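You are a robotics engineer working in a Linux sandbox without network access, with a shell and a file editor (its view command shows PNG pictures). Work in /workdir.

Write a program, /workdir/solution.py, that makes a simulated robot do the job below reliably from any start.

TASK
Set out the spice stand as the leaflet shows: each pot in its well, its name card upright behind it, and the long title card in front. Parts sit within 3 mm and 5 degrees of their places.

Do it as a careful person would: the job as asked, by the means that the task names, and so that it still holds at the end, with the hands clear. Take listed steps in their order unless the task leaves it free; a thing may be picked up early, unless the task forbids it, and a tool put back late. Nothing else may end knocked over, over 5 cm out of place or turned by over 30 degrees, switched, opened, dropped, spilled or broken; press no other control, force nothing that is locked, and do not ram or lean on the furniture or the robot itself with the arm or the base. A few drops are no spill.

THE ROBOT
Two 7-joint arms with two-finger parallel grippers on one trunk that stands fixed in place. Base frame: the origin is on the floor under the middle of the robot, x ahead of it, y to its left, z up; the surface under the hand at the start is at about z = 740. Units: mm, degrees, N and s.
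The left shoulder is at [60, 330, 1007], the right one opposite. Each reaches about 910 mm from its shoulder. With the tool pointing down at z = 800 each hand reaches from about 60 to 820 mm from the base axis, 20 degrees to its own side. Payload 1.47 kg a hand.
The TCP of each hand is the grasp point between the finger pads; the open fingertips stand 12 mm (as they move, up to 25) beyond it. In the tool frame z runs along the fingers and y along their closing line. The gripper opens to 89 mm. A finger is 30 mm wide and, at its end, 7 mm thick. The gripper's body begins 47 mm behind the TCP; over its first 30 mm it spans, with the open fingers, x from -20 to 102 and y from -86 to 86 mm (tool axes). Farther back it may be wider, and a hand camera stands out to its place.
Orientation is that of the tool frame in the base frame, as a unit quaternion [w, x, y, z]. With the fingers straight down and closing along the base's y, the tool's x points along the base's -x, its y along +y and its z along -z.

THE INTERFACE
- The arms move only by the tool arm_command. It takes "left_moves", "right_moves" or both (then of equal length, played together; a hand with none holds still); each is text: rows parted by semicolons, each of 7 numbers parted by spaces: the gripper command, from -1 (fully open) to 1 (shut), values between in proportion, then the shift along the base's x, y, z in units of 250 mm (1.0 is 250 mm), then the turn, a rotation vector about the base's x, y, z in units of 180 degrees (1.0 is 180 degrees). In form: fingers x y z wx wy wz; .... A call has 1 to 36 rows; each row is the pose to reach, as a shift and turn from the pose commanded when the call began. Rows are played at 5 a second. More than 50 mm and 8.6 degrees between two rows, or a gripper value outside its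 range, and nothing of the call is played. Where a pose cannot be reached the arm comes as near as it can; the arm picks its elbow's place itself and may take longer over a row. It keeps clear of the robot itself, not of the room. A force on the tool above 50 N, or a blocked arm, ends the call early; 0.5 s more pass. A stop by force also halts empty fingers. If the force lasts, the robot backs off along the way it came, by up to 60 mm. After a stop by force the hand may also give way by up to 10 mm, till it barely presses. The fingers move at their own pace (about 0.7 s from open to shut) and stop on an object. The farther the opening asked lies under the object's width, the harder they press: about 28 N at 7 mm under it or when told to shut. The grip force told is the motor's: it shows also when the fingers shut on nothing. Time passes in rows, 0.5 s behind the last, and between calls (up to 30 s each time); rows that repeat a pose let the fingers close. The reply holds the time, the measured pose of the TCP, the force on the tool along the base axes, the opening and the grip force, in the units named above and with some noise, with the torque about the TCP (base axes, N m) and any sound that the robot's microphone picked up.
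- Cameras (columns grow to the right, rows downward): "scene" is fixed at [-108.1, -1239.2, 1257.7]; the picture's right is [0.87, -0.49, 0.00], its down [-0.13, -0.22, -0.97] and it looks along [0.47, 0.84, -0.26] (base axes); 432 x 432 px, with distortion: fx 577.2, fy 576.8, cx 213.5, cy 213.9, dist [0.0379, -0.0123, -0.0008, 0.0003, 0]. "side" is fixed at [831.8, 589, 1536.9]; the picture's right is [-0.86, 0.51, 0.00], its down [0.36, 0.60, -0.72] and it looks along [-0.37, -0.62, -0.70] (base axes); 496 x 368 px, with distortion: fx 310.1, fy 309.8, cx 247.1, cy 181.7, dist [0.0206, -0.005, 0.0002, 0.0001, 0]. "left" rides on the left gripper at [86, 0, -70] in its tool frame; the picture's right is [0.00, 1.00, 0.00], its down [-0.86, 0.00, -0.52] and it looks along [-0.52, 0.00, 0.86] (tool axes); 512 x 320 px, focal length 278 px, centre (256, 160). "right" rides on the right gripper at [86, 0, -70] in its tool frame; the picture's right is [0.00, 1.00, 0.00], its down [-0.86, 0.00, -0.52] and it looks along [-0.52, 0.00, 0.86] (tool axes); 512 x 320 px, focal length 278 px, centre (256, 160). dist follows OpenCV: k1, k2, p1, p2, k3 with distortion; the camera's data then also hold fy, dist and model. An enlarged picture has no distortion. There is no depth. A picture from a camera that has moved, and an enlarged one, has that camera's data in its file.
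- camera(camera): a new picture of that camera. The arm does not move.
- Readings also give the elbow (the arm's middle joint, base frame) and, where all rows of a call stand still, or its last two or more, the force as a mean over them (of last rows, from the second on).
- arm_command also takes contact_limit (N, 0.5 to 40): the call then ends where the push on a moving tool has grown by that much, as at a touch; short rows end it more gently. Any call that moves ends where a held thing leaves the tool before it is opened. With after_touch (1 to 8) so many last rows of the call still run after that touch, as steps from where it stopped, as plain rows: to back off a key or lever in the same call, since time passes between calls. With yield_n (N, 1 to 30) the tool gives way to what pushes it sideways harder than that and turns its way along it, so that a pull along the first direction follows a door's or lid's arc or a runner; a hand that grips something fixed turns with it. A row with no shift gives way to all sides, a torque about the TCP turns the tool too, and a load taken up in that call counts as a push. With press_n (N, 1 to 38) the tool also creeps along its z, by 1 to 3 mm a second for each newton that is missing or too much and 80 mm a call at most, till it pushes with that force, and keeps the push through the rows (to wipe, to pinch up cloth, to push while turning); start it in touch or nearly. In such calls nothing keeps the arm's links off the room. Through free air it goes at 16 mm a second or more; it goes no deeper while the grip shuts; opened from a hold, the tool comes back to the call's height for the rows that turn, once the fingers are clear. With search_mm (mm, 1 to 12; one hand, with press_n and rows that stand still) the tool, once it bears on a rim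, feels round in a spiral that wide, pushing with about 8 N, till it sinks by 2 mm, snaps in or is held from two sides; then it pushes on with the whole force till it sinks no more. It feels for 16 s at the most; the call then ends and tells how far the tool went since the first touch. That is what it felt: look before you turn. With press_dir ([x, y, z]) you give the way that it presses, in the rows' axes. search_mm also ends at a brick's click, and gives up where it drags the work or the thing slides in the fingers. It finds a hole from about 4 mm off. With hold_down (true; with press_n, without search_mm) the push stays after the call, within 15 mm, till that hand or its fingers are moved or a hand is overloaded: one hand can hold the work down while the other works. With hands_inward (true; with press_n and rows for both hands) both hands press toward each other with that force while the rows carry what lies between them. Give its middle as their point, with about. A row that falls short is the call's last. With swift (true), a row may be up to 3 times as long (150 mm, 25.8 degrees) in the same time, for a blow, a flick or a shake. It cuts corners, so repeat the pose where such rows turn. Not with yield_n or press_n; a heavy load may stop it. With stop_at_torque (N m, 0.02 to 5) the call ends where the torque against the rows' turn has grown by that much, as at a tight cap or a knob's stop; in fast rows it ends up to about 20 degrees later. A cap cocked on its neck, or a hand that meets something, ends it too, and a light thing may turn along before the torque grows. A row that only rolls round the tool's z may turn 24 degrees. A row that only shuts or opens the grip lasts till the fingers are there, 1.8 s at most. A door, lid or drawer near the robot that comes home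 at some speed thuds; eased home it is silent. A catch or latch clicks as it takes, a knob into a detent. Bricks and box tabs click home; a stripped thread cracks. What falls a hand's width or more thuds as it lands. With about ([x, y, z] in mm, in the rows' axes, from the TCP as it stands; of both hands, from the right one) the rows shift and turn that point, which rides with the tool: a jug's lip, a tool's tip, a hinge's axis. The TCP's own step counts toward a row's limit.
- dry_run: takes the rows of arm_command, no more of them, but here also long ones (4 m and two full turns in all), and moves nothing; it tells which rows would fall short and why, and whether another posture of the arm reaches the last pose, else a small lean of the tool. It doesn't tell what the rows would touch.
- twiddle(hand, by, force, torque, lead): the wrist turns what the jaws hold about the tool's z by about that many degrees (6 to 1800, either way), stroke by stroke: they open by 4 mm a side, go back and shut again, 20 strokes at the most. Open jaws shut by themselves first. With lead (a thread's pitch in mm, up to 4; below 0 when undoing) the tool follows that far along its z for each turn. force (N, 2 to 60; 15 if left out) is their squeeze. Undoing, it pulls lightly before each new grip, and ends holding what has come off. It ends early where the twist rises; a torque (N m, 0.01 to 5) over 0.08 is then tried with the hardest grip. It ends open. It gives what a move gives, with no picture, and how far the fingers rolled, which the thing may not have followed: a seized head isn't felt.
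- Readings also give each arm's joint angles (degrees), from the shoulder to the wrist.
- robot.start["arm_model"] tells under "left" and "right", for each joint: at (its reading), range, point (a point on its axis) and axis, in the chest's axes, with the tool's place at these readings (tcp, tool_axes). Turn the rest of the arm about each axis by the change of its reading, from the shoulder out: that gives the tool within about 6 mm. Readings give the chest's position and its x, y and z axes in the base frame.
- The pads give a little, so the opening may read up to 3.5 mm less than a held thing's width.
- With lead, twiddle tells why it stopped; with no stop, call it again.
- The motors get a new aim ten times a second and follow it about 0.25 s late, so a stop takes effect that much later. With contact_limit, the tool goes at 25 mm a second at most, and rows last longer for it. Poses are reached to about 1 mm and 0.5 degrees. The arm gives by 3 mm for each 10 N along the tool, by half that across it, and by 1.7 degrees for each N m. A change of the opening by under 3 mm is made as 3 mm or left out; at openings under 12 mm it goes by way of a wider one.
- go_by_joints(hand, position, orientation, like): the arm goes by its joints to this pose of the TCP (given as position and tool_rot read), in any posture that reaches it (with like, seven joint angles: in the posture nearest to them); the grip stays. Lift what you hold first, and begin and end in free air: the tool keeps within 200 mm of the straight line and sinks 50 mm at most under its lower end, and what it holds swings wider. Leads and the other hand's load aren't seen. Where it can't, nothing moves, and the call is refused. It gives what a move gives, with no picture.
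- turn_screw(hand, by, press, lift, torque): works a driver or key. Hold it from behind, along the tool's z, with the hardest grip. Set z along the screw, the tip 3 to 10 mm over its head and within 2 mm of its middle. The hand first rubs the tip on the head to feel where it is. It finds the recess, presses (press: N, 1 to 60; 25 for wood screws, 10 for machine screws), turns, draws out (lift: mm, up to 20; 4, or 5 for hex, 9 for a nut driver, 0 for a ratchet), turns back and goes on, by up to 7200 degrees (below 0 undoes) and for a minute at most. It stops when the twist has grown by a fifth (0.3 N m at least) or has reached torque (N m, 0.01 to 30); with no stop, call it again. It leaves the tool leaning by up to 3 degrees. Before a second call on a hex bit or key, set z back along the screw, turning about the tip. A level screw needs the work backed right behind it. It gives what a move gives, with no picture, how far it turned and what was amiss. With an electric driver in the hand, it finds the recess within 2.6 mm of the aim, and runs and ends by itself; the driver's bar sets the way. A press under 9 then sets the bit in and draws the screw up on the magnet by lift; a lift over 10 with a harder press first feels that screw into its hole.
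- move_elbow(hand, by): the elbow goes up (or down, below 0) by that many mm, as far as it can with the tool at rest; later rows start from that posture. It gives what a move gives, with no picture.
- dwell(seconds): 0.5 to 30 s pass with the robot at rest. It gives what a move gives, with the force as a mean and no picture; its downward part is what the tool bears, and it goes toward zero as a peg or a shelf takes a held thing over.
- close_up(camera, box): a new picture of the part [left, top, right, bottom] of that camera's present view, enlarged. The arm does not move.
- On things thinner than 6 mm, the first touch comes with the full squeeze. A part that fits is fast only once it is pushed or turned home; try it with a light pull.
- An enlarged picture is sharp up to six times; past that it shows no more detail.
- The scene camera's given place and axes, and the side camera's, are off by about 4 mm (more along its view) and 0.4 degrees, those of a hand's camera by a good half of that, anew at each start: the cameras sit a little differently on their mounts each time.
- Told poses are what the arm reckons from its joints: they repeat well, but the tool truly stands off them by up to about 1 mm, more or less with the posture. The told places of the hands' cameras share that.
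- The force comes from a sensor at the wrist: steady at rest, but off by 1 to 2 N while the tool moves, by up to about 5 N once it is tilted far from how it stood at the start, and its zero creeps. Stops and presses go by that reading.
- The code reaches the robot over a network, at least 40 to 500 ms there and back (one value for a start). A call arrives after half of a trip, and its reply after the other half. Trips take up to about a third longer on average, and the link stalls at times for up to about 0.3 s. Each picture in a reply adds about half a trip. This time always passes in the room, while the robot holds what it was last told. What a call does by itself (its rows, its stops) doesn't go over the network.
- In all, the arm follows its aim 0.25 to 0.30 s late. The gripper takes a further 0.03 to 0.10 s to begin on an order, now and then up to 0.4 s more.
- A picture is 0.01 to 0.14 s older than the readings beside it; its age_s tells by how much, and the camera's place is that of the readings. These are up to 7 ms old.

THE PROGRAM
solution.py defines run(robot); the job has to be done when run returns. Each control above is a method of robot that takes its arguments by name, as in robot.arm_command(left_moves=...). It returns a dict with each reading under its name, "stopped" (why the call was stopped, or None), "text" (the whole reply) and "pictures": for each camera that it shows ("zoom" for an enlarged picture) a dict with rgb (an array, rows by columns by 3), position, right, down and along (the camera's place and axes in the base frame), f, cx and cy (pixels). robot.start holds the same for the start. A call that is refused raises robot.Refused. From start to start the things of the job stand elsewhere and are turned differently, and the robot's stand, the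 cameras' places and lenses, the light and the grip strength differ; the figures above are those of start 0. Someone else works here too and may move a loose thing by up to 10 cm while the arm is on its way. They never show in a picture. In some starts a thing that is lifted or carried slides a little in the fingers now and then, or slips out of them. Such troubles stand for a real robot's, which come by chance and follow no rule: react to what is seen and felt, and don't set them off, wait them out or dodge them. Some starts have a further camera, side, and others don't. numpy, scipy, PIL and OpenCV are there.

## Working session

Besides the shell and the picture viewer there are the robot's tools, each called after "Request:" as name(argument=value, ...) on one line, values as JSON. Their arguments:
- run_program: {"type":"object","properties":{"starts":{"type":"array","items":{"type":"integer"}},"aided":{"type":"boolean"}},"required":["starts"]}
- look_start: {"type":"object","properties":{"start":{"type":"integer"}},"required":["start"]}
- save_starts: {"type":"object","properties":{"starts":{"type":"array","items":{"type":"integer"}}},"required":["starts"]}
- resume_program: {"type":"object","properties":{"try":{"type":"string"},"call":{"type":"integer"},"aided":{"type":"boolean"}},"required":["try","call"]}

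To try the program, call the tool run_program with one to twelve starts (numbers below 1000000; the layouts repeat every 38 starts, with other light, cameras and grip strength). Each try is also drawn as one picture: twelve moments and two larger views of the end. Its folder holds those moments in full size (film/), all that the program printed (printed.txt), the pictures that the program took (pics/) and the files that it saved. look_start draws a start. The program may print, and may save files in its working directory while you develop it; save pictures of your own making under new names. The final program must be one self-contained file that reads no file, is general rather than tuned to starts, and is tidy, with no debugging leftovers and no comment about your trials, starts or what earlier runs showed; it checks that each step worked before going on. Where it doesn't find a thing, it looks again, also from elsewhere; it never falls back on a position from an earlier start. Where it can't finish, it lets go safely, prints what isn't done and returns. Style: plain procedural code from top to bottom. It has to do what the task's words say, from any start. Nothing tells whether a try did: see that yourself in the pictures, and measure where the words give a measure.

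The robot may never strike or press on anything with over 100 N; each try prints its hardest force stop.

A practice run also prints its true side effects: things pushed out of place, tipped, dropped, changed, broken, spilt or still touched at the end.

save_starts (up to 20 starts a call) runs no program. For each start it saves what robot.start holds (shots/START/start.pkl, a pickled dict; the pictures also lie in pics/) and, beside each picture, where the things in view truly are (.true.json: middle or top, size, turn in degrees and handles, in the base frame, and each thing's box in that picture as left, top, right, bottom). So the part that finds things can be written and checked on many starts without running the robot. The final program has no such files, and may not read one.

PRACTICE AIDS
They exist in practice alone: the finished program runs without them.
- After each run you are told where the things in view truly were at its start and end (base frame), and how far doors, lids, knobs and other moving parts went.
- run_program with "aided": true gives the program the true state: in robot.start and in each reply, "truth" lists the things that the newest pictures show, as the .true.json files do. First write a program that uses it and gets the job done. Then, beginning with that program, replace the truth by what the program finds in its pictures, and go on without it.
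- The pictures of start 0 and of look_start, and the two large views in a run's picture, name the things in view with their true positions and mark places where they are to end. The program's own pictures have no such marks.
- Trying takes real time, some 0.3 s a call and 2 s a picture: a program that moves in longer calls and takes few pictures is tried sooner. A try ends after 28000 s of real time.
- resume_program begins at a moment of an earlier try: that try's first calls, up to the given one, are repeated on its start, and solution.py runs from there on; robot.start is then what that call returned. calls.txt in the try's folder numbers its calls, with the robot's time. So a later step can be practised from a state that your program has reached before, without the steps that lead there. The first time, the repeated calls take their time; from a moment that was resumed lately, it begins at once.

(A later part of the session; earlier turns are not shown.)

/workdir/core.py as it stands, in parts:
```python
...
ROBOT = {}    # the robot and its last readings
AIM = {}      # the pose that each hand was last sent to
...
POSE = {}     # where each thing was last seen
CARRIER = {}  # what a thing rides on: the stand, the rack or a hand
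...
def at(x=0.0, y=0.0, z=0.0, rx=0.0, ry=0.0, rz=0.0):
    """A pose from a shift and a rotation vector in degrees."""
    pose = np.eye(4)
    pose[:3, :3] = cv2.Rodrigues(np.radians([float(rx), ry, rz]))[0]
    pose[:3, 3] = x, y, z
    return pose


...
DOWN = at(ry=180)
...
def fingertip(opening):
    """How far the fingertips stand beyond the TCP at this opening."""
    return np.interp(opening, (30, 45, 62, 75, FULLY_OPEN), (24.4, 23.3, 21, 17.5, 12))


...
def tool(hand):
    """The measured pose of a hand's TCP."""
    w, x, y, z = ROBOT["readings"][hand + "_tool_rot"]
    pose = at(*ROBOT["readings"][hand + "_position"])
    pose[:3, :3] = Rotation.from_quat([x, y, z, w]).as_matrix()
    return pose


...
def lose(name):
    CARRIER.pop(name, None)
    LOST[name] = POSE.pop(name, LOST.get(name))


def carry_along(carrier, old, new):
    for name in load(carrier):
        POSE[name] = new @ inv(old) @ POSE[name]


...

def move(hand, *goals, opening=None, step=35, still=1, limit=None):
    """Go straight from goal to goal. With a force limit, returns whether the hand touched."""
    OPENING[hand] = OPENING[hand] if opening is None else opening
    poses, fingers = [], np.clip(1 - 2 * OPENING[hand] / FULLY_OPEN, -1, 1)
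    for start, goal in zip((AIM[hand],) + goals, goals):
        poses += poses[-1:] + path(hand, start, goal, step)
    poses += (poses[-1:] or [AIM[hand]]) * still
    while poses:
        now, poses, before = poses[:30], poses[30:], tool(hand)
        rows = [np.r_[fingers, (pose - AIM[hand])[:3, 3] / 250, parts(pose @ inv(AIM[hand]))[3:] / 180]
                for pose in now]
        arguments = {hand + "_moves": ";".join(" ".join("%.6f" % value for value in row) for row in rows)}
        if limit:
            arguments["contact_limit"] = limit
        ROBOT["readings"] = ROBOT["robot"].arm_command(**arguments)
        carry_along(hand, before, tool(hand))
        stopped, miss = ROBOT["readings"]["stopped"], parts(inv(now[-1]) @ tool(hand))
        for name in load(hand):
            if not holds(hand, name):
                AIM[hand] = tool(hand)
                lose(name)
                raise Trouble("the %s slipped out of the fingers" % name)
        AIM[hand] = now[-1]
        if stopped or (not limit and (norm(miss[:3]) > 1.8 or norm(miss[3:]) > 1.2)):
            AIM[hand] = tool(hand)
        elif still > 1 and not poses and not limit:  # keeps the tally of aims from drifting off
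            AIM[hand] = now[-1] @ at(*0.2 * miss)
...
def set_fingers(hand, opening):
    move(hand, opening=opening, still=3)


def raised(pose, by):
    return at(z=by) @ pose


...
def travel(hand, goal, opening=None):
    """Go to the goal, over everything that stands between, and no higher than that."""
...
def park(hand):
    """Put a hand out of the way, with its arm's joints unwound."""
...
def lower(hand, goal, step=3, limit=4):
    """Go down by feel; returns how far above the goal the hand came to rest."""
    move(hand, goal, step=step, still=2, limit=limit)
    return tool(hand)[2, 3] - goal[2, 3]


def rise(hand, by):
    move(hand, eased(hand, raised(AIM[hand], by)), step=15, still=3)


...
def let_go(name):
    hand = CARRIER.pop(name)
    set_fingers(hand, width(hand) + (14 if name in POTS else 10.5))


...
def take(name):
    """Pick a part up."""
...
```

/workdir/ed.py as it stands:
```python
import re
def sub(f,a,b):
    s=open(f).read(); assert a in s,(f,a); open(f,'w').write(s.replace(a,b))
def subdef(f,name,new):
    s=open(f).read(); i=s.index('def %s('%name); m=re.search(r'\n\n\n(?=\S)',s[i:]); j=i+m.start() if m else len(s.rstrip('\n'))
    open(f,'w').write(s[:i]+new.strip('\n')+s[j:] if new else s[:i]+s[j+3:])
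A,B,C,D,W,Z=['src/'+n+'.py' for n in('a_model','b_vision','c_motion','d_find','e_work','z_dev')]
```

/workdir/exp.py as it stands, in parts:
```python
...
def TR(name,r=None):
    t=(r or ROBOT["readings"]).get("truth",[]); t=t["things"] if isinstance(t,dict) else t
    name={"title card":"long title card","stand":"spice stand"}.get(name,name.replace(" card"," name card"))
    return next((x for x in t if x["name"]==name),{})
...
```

View /workdir/v/a.png

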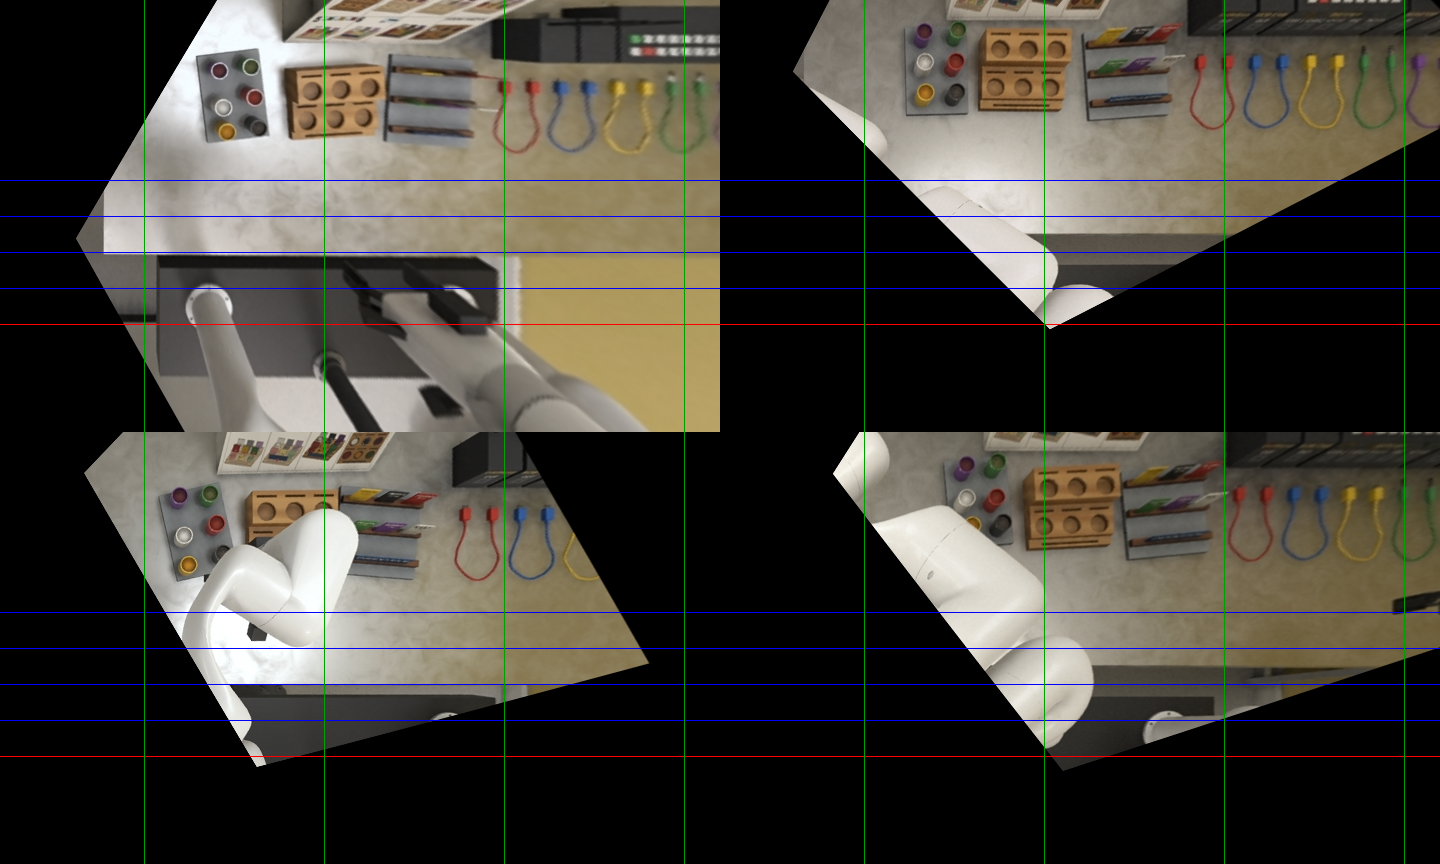

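```bash
cd /workdir && awk '$2>216 && $2<236' runs/054_start306/calls.txt | tr '\n' ';'; python3 - <<'E'
from ed import *
sub(C,'''def move(hand, *goals, opening=None, step=35, still=1, limit=None):
    """Go straight from goal to goal. With a force limit, returns whether the hand touched."""''','''def move(hand, *goals, opening=None, step=35, still=1, limit=None, press=None):
    """Go straight from goal to goal. With a force limit, returns whether the hand touched.

    With press, the hand bears on what is under it with that force, and follows its height.
    """''')
sub(C,'''            arguments["contact_limit"] = limit
''','''            arguments["contact_limit"] = limit
        if press:
            arguments["press_n"] = press
''')
sub(C,'''        carry_along(hand, before, tool(hand))
        stopped, miss =''','''        carry_along(hand, before, tool(hand))
        if press:
            now, poses = ([raised(pose, (tool(hand) - now[-1])[2, 3]) for pose in rest] for rest in (now, poses))
        stopped, miss =''')
E
cat > x13.py <<'E'
def T(): 
    r=ROBOT["robot"].camera(camera="right"); t=TR("salt card",r); print("   card",t.get("centre"),t.get("yaw"),t.get("tilt"), "F",ROBOT["readings"]["right_wrist_force"], tool("right")[:3,3].round(1)); return t
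def stroke(start, goal):
    travel("right", raised(start, 25), 14)
    print("short",lower("right", raised(start,-8), 3, 2))
    dz=(tool("right")-start)[2,3]
    move("right", raised(goal,dz), step=8, still=2, press=4)
    print(ROBOT["readings"]["text"][:200].replace("\n"," "))
    T()
    rise("right", 90)
    return T()
def run(robot):
    restore(robot); ROBOT["home"]=POSE["stand"]; CARRIER.pop("salt card",None); POSE.pop("salt card",None)
    park("left")
    tip=DOWN@at(z=-24.4)
    a=at(646,-190,761,rz=-5)@tip
    t=stroke(a, at(-9,-98,0)@a)
    a=at(*t["centre"][:2],742.3,rz=-5)@tip
    t=stroke(a, at(-220,10,0)@a)
    a=at(*t["centre"][:2],742.3,rz=20)@tip
    t=stroke(a, at(300,-680,742.3,rz=120)@tip)
    p=at(125,-700,800,rz=90)@tip
    travel("right",p,0); move("right",raised(p,-70),step=10,still=2)
    print(move("right",at(180,0,-70)@p,step=2,limit=3), tool("right")[:3,3], ROBOT["readings"]["right_wrist_force"], ROBOT["readings"]["right_joint angles"])
    move("right",at(-15,0,0)@AIM["right"],step=5); rise("right",130); T()
E
python3 exp.py 054_start306 20 x13.py dev
```

```text
86 216.5 s arm_command;87 218.2 s arm_command;88 220.3 s arm_command;89 221.8 s arm_command;90 224.4 s go_by_joints;91 230.2 s go_by_joints;92 234.0 s arm_command;93 234.3 s camera;
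```

Request:
resume_program(try="054_start306", call=89, aided=true)

```text
start 306: the program ran to its end; ended at 309 s after 29 calls; force stops 0; side effects: none; picture: runs/055_start306/film.png
truly, at the start (base frame, mm): spice stand middle [615.0, 116.0, 768.0], turned -89.0 degrees; paprika pot middle [628.0, 319.0, 771.0], turned -78.0 degrees; paprika name card middle [690.0, -209.0, 785.0], turned -95.0 degrees; turmeric pot middle [519.0, 392.0, 771.0], turned -169.0 degrees; turmeric name card middle [702.0, -65.0, 785.0], turned -95.0 degrees; oregano pot middle [706.0, 336.0, 771.0], turned -78.0 degrees; oregano name card middle [622.0, -59.0, 785.0], turned -95.0 degrees; salt pot middle [597.0, 404.0, 771.0], turned 160.0 degrees; salt name card middle [610.0, -202.0, 785.0], turned -95.0 degrees; pepper pot middle [550.0, 302.0, 771.0], turned -78.0 degrees; pepper name card middle [696.0, -137.0, 785.0], turned -95.0 degrees; sumac pot middle [700.0, 416.0, 771.0], turned -77.0 degrees; sumac name card middle [616.0, -131.0, 785.0], turned -95.0 degrees; long title card middle [536.0, -124.0, 771.0], turned -95.0 degrees; grey pot board middle [619.0, 359.0, 746.0], turned -78.0 degrees; grey card board middle [616.0, -131.0, 752.0], turned -95.0 degrees
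truly, at the end (base frame, mm): spice stand middle [580.0, 114.0, 768.0], turned -90.0 degrees; paprika pot middle [628.0, 319.0, 771.0], turned -78.0 degrees; paprika name card middle [553.0, -223.0, 785.0], turned -104.0 degrees; turmeric pot middle [519.0, 392.0, 771.0], turned -169.0 degrees; turmeric name card middle [588.0, -84.0, 785.0], turned -104.0 degrees; oregano pot middle [706.0, 336.0, 771.0], turned -78.0 degrees; oregano name card middle [510.0, -65.0, 785.0], turned -104.0 degrees; salt pot middle [622.0, 188.0, 802.0], turned 130.0 degrees; salt name card middle [445.0, -233.0, 762.0], turned -102.0 degrees; pepper pot middle [621.0, 114.0, 802.0], turned -88.0 degrees; pepper name card middle [574.0, -155.0, 785.0], turned -104.0 degrees; sumac pot middle [621.0, 40.0, 802.0], turned -117.0 degrees; sumac name card middle [496.0, -135.0, 785.0], turned -104.0 degrees; long title card middle [415.0, -116.0, 771.0], turned -104.0 degrees; grey pot board middle [619.0, 359.0, 746.0], turned -78.0 degrees; yellow lead middle [556.0, -710.0, 743.0]
short 12.300000000000068
clock: 239.0 left_position: [560.1, 479.6, 1019.8] left_tool_rot: [0.001, -0.609, 0.793, 0.0] left_wrist_force: [-0.3, -0.3, -0.6] left_mean force: [-0.14, -0.16, -0.69] left_ft_torque: [0.05, -0.04, 
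   card [645.0, -199.0, 760.0] -101.0 101 F [0.1, 0.2, 0.3] [ 636.4 -288.3  773.7]
   card [645.0, -199.0, 760.0] -101.0 101 F [0.1, 0.3, -0.2] [ 636.6 -288.3  863.9]
short 31.000000000000114
clock: 253.3 left_position: [560.1, 479.5, 1019.7] left_tool_rot: [0.001, -0.609, 0.793, 0.0] left_wrist_force: [-0.2, 0.0, -0.6] left_mean force: [-0.09, 0.02, -0.67] left_ft_torque: [0.01, -0.03, 0.
   card [469.0, -196.0, 765.0] -105.0 70 F [3.0, -0.3, 4.2] [ 426.5 -189.6  781.1]
   card [461.0, -194.0, 763.0] -104.0 73 F [0.1, 0.3, -0.1] [ 424.8 -188.5  868.9]
short 32.90000000000009
clock: 285.4 left_position: [560.0, 479.6, 1019.7] left_tool_rot: [0.002, -0.609, 0.793, -0.001] left_wrist_force: [0.0, -0.3, -0.8] left_mean force: [-0.04, -0.21, -0.81] left_ft_torque: [0.05, 0.0, 
   card [445.0, -233.0, 762.0] -102.0 75 F [0.4, 2.6, 3.6] [ 299.9 -680.3  765.2]
   card [445.0, -233.0, 762.0] -102.0 75 F [0.2, 0.3, 0.1] [ 300.  -680.3  854.3]
True [ 183.5 -700.4  753.6] [-0.8, -0.2, -0.1] [-32.0, 14.3, -36.6, 144.9, 19.8, 24.9, 4.3]
   card [445.0, -233.0, 762.0] -102.0 75 F [0.2, 0.2, -0.2] [ 168.4 -700.   883.5]
```

```bash
cd /workdir && grep " mv r" runs/055_start306/log.txt | head -5 | cut -c1-200; cat > x13.py <<'E'
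def T(n="salt card"): 
    r=ROBOT["robot"].camera(camera="right"); t=TR(n,r); print("   card",t.get("centre"),t.get("yaw"),t.get("tilt"), "F",ROBOT["readings"]["right_wrist_force"], tool("right")[:3,3].round(1)); return t
def stroke(start, goal, n, f=4, op=14):
    travel("right", raised(start, 25), op)
    print("short",lower("right", raised(start,-8), 2, 3)); T(n)
    move("right", still=4, press=f); T(n)
    dz=(tool("right")-start)[2,3]
    move("right", raised(goal,dz), step=6, still=2, press=f)
    T(n)
    rise("right", 60)
    return T(n)
def run(robot):
    restore(robot); ROBOT["home"]=POSE["stand"]; CARRIER.pop("salt card",None); POSE.pop("salt card",None)
    park("left")
    tip=DOWN@at(z=-24.4)
    a=at(652,-190,760,rz=-5)@tip
    t=stroke(a, at(-3,-30,0)@a,"salt card")
    a=at(t["centre"][0]+10,t["centre"][1],760,rz=-5)@tip
    t=stroke(a, at(-3,-30,0)@a,"salt card",8)
    n="oregano card"
    take(n)
    travel("right", at(400,-250,748,rz=-90)@at(rx=15)@inv(POSE[n])@tool("right"))
    let_go(n); lose(n); set_fingers("right",60); rise("right",90); t=T(n)
    a=at(*t["centre"][:2],742.3,rz=0)@tip
    t=stroke(a, at(0,-100,0)@a,n)
    a=at(*t["centre"][:2],742.3,rz=0)@tip
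    t=stroke(a, at(*t["centre"][:2],742.3,rz=-60)@tip,n)
E
python3 exp.py 054_start306 20 x13.py dev
```

```text
 232.5   mv r [ 646. -190.  810.] e [-0.3  0.4  0.3] 0.2 sl 120 roll 341 w 13.9 F [0. 0. 0.] j [ 1 36 15]  
 235.1   mv r [ 647. -190.  790.] e [ -0.6   0.6 -12.3] 0.1 sl 121 roll 341 w 13.9 F [0. 0. 0.] j [ 2 38 14] stopped in row 8 (right hand): the force on the tool changed by as much as was asked; the c
 239.0   mv r [ 636. -288.  774.] e [ 0.6 -0.4 16. ] 0.2 sl 146 roll 350 w 13.9 F [0. 0. 0.] j [-8 36 14]  
 242.3   mv r [ 637. -288.  864.] e [ 0.3 -0.3 -0.2] 0.1 sl 136 roll 350 w 13.9 F [ 0.  0. -0.] j [-10  28  16]  
 245.0   mv r [ 645. -199.  792.] e [ 0.2 -0.2  0.2] 0.2 sl 124 roll 342 w 13.9 F [ 0.  0. -0.] j [-1 38 16]  
```

Request:
resume_program(try="054_start306", call=89, aided=true)

```text
start 306: the program ran to its end; ended at 259 s after 18 calls; force stops 0; side effects: none; picture: runs/056_start306/film.png
truly, at the start (base frame, mm): spice stand middle [615.0, 116.0, 768.0], turned -89.0 degrees; paprika pot middle [628.0, 319.0, 771.0], turned -78.0 degrees; paprika name card middle [690.0, -209.0, 785.0], turned -95.0 degrees; turmeric pot middle [519.0, 392.0, 771.0], turned -169.0 degrees; turmeric name card middle [702.0, -65.0, 785.0], turned -95.0 degrees; oregano pot middle [706.0, 336.0, 771.0], turned -78.0 degrees; oregano name card middle [622.0, -59.0, 785.0], turned -95.0 degrees; salt pot middle [597.0, 404.0, 771.0], turned 160.0 degrees; salt name card middle [610.0, -202.0, 785.0], turned -95.0 degrees; pepper pot middle [550.0, 302.0, 771.0], turned -78.0 degrees; pepper name card middle [696.0, -137.0, 785.0], turned -95.0 degrees; sumac pot middle [700.0, 416.0, 771.0], turned -77.0 degrees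; sumac name card middle [616.0, -131.0, 785.0], turned -95.0 degrees; long title card middle [536.0, -124.0, 771.0], turned -95.0 degrees; grey pot board middle [619.0, 359.0, 746.0], turned -78.0 degrees; grey card board middle [616.0, -131.0, 752.0], turned -95.0 degrees
truly, at the end (base frame, mm): spice stand middle [580.0, 114.0, 768.0], turned -90.0 degrees; paprika pot middle [628.0, 319.0, 771.0], turned -78.0 degrees; paprika name card middle [689.0, -210.0, 785.0], turned -95.0 degrees; turmeric pot middle [519.0, 392.0, 771.0], turned -169.0 degrees; turmeric name card middle [701.0, -67.0, 785.0], turned -95.0 degrees; oregano pot middle [706.0, 336.0, 771.0], turned -78.0 degrees; oregano name card middle [622.0, -60.0, 785.0], turned -95.0 degrees; salt pot middle [622.0, 188.0, 802.0], turned 130.0 degrees; salt name card middle [643.0, -210.0, 760.0], turned -99.0 degrees; pepper pot middle [621.0, 114.0, 802.0], turned -88.0 degrees; pepper name card middle [695.0, -139.0, 785.0], turned -95.0 degrees; sumac pot middle [621.0, 40.0, 802.0], turned -117.0 degrees; sumac name card middle [616.0, -131.0, 785.0], turned -95.0 degrees; long title card middle [536.0, -125.0, 771.0], turned -95.0 degrees; grey card board middle [616.0, -132.0, 752.0], turned -95.0 degrees; red plug middle [665.0, -372.0, 747.0], turned -90.0 degrees
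short 12.0
   card [646.0, -190.0, 760.0] -103.0 101 F [0.1, 0.2, 0.6] [ 652.5 -189.7  788.4]
   card [646.0, -190.0, 760.0] -103.0 101 F [-1.3, -0.3, 4.3] [ 653.  -189.5  788.1]
   card [645.0, -202.0, 760.0] -100.0 101 F [1.2, 2.1, 3.5] [ 649.2 -218.9  788.1]
   card [644.0, -202.0, 760.0] -100.0 101 F [0.1, 0.1, -0.1] [ 648.3 -219.9  846.1]
short 11.300000000000068
   card [644.0, -202.0, 760.0] -100.0 101 F [0.3, 0.2, 0.4] [ 654.5 -202.4  787.7]
   card [645.0, -202.0, 760.0] -100.0 101 F [-0.6, -0.6, 6.8] [ 655.3 -202.   787.1]
   card [643.0, -210.0, 760.0] -99.0 102 F [1.9, 3.6, 7.5] [ 653.5 -227.8  786.5]
(a, at(-3,-30,0)@a,"salt card",8)
  File "solution.py", line 1602, in stroke
    rise("right", 60)
    ~~~~^^^^^^^^^^^^^
  File "solution.py", line 1038, in rise
    move(hand, eased(hand, raised(AIM[hand], by)), step=15, still=3)
    ~~~~^^^^^^^^^^^^^^^^^^^^^^^^^^^^^^^^^^^^^^^^^^^^^^^^^^^^^^^^^^^^
  File "solution.py", line 1498, in g
    r = f(*a, **k)
  File "solution.py", line 1498, in g
    r = f(*a, **k)
  File "solution.py", line 593, in move
    raise Trouble("the %s arm was stopped: %s" % (hand, stopped or "it fell short"))
<run_path>.Trouble: the right arm was stopped: it fell short
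```

```bash
cd /workdir && grep " mv r" runs/056_start306/log.txt | tail -7 | cut -c1-130; cat > x13.py <<'E'
def T(n="salt card"): 
    r=ROBOT["robot"].camera(camera="right"); t=TR(n,r); print("   card",t.get("centre"),t.get("yaw"),t.get("tilt"), "F",ROBOT["readings"]["right_wrist_force"], tool("right")[:3,3].round(1)); return t
def up(by):
    try: rise("right", by)
    except Trouble as e: print(e, tool("right")[:3,3], ROBOT["readings"]["text"][-300:])
def stroke(start, goal, n, f=4, op=14):
    travel("right", raised(start, 25), op)
    print("short",lower("right", raised(start,-8), 2, 3))
    move("right", still=4, press=f); T(n)
    dz=(tool("right")-start)[2,3]
    move("right", raised(goal,dz), step=6, still=2, press=f)
    t=T(n)
    up(60)
    return t
def run(robot):
    restore(robot); ROBOT["home"]=POSE["stand"]; CARRIER.pop("salt card",None); POSE.pop("salt card",None)
    park("left")
    tip=DOWN@at(z=-24.4)
    n="oregano card"
    take(n)
    travel("right", at(400,-250,748,rz=-90)@at(rx=15)@inv(POSE[n])@tool("right"))
    let_go(n); lose(n); set_fingers("right",60); rise("right",90); t=T(n)
    a=at(*t["centre"][:2],742.3,rz=0)@tip
    t=stroke(a, at(0,-100,0)@a,n)
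    a=at(*t["centre"][:2],742.3,rz=0)@tip
    t=stroke(a, at(*t["centre"][:2],742.3,rz=-60)@tip,n)
    a=at(*t["centre"][:2],742.3,rz=0)@at(ry=15)@tip
    t=stroke(a, at(0,60,0)@a,n,4,0)
    a=at(*t["centre"][:2],740,rz=t["yaw"]+90)@DOWN@at(z=-fingertip(55))
    t=stroke(a, at(*60*a[:3,1])@a,n,2,55)
E
python3 exp.py 054_start306 20 x13.py dev
```

```text
 238.2   mv r [ 653. -190.  788.] e [0. 0. 0.] 0.0 sl 114 roll 341 w 13.9 F [-1. -0.  4.] j [ 2 40 14]  
 241.3   mv r [ 649. -219.  788.] e [-0.1  1.1  0. ] 0.3 sl 124 roll 344 w 14.4 F [1. 2. 4.] j [-1 38 14]  
 244.2   mv r [ 648. -220.  846.] e [ 0.7 -0.2  2. ] 0.2 sl 118 roll 344 w 13.9 F [ 0.  0. -0.] j [-2 33 16]  
 246.7   mv r [ 654. -202.  809.] e [ 0.1 -0.5  0.1] 0.3 sl 116 roll 342 w 13.9 F [0. 0. 0.] j [ 0 37 15]  
 250.2   mv r [ 654. -202.  788.] e [ -0.5  -0.4 -11.3] 0.3 sl 117 roll 342 w 13.9 F [0. 0. 0.] j [ 0 40 15] stopped in row 13 (ri
 252.5   mv r [ 655. -202.  787.] e [0. 0. 0.] 0.0 sl 117 roll 342 w 13.9 F [-1. -1.  7.] j [ 0 40 15]  
 255.4   mv r [ 654. -228.  786.] e [-2.1  4.4  0.6] 0.5 sl 122 roll 345 w 14.4 F [2. 4. 8.] j [-3 39 16]  
```

Request:
resume_program(try="054_start306", call=89, aided=true)

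```text
start 306: the program ran to its end; ended at 438 s after 61 calls; force stops 0; side effects: none; picture: runs/057_start306/film.png
truly, at the start (base frame, mm): spice stand middle [615.0, 116.0, 768.0], turned -89.0 degrees; paprika pot middle [628.0, 319.0, 771.0], turned -78.0 degrees; paprika name card middle [690.0, -209.0, 785.0], turned -95.0 degrees; turmeric pot middle [519.0, 392.0, 771.0], turned -169.0 degrees; turmeric name card middle [702.0, -65.0, 785.0], turned -95.0 degrees; oregano pot middle [706.0, 336.0, 771.0], turned -78.0 degrees; oregano name card middle [622.0, -59.0, 785.0], turned -95.0 degrees; salt pot middle [597.0, 404.0, 771.0], turned 160.0 degrees; salt name card middle [610.0, -202.0, 785.0], turned -95.0 degrees; pepper pot middle [550.0, 302.0, 771.0], turned -78.0 degrees; pepper name card middle [696.0, -137.0, 785.0], turned -95.0 degrees; sumac pot middle [700.0, 416.0, 771.0], turned -77.0 degrees; sumac name card middle [616.0, -131.0, 785.0], turned -95.0 degrees; long title card middle [536.0, -124.0, 771.0], turned -95.0 degrees; grey pot board middle [619.0, 359.0, 746.0], turned -78.0 degrees; grey card board middle [616.0, -131.0, 752.0], turned -95.0 degrees
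truly, at the end (base frame, mm): spice stand middle [580.0, 114.0, 768.0], turned -90.0 degrees; paprika pot middle [628.0, 319.0, 771.0], turned -78.0 degrees; paprika name card middle [690.0, -209.0, 785.0], turned -95.0 degrees; turmeric pot middle [519.0, 392.0, 771.0], turned -169.0 degrees; turmeric name card middle [702.0, -65.0, 785.0], turned -95.0 degrees; oregano pot middle [706.0, 336.0, 771.0], turned -78.0 degrees; oregano name card middle [393.0, -200.0, 741.0], turned -99.0 degrees; salt pot middle [622.0, 188.0, 802.0], turned 130.0 degrees; salt name card middle [646.0, -190.0, 760.0], turned -103.0 degrees; pepper pot middle [621.0, 114.0, 802.0], turned -88.0 degrees; pepper name card middle [696.0, -137.0, 785.0], turned -95.0 degrees; sumac pot middle [621.0, 40.0, 802.0], turned -117.0 degrees; sumac name card middle [616.0, -129.0, 785.0], turned -95.0 degrees; long title card middle [536.0, -124.0, 771.0], turned -95.0 degrees; grey card board middle [616.0, -131.0, 752.0], turned -95.0 degrees; red lead middle [556.0, -410.0, 743.0]
   card [375.0, -250.0, 741.0] -89.0 90 F [0.5, 0.1, -0.3] [ 383.3 -249.8  900.6]
short 9.100000000000023
   card [376.0, -249.0, 741.0] -89.0 90 F [-1.4, 0.0, 4.9] [ 375.9 -249.8  767.6]
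   card [401.0, -345.0, 741.0] 164.0 90 F [0.1, -0.4, 5.3] [ 374.8 -350.5  767.4]
short 8.800000000000068
   card [401.0, -347.0, 741.0] 163.0 90 F [-0.9, 0.4, 3.4] [ 401.4 -345.1  767.5]
   card [406.0, -338.0, 741.0] -162.0 90 F [0.1, -0.3, 3.6] [ 401.1 -345.6  767.5]
short 11.831409838546847
   card [406.0, -338.0, 741.0] -162.0 90 F [-0.5, 0.9, 4.5] [ 412.2 -338.3  769.5]
   card [385.0, -257.0, 741.0] -99.0 90 F [-0.6, -0.9, 3.7] [ 411.9 -278.1  768.2]
short 8.152941176470563
   card [384.0, -257.0, 741.0] -99.0 90 F [-0.1, -0.2, 3.4] [ 384.6 -256.8  762. ]
   card [393.0, -200.0, 741.0] -99.0 90 F [-0.6, -0.8, 2.6] [ 394.6 -198.1  761.9]
```

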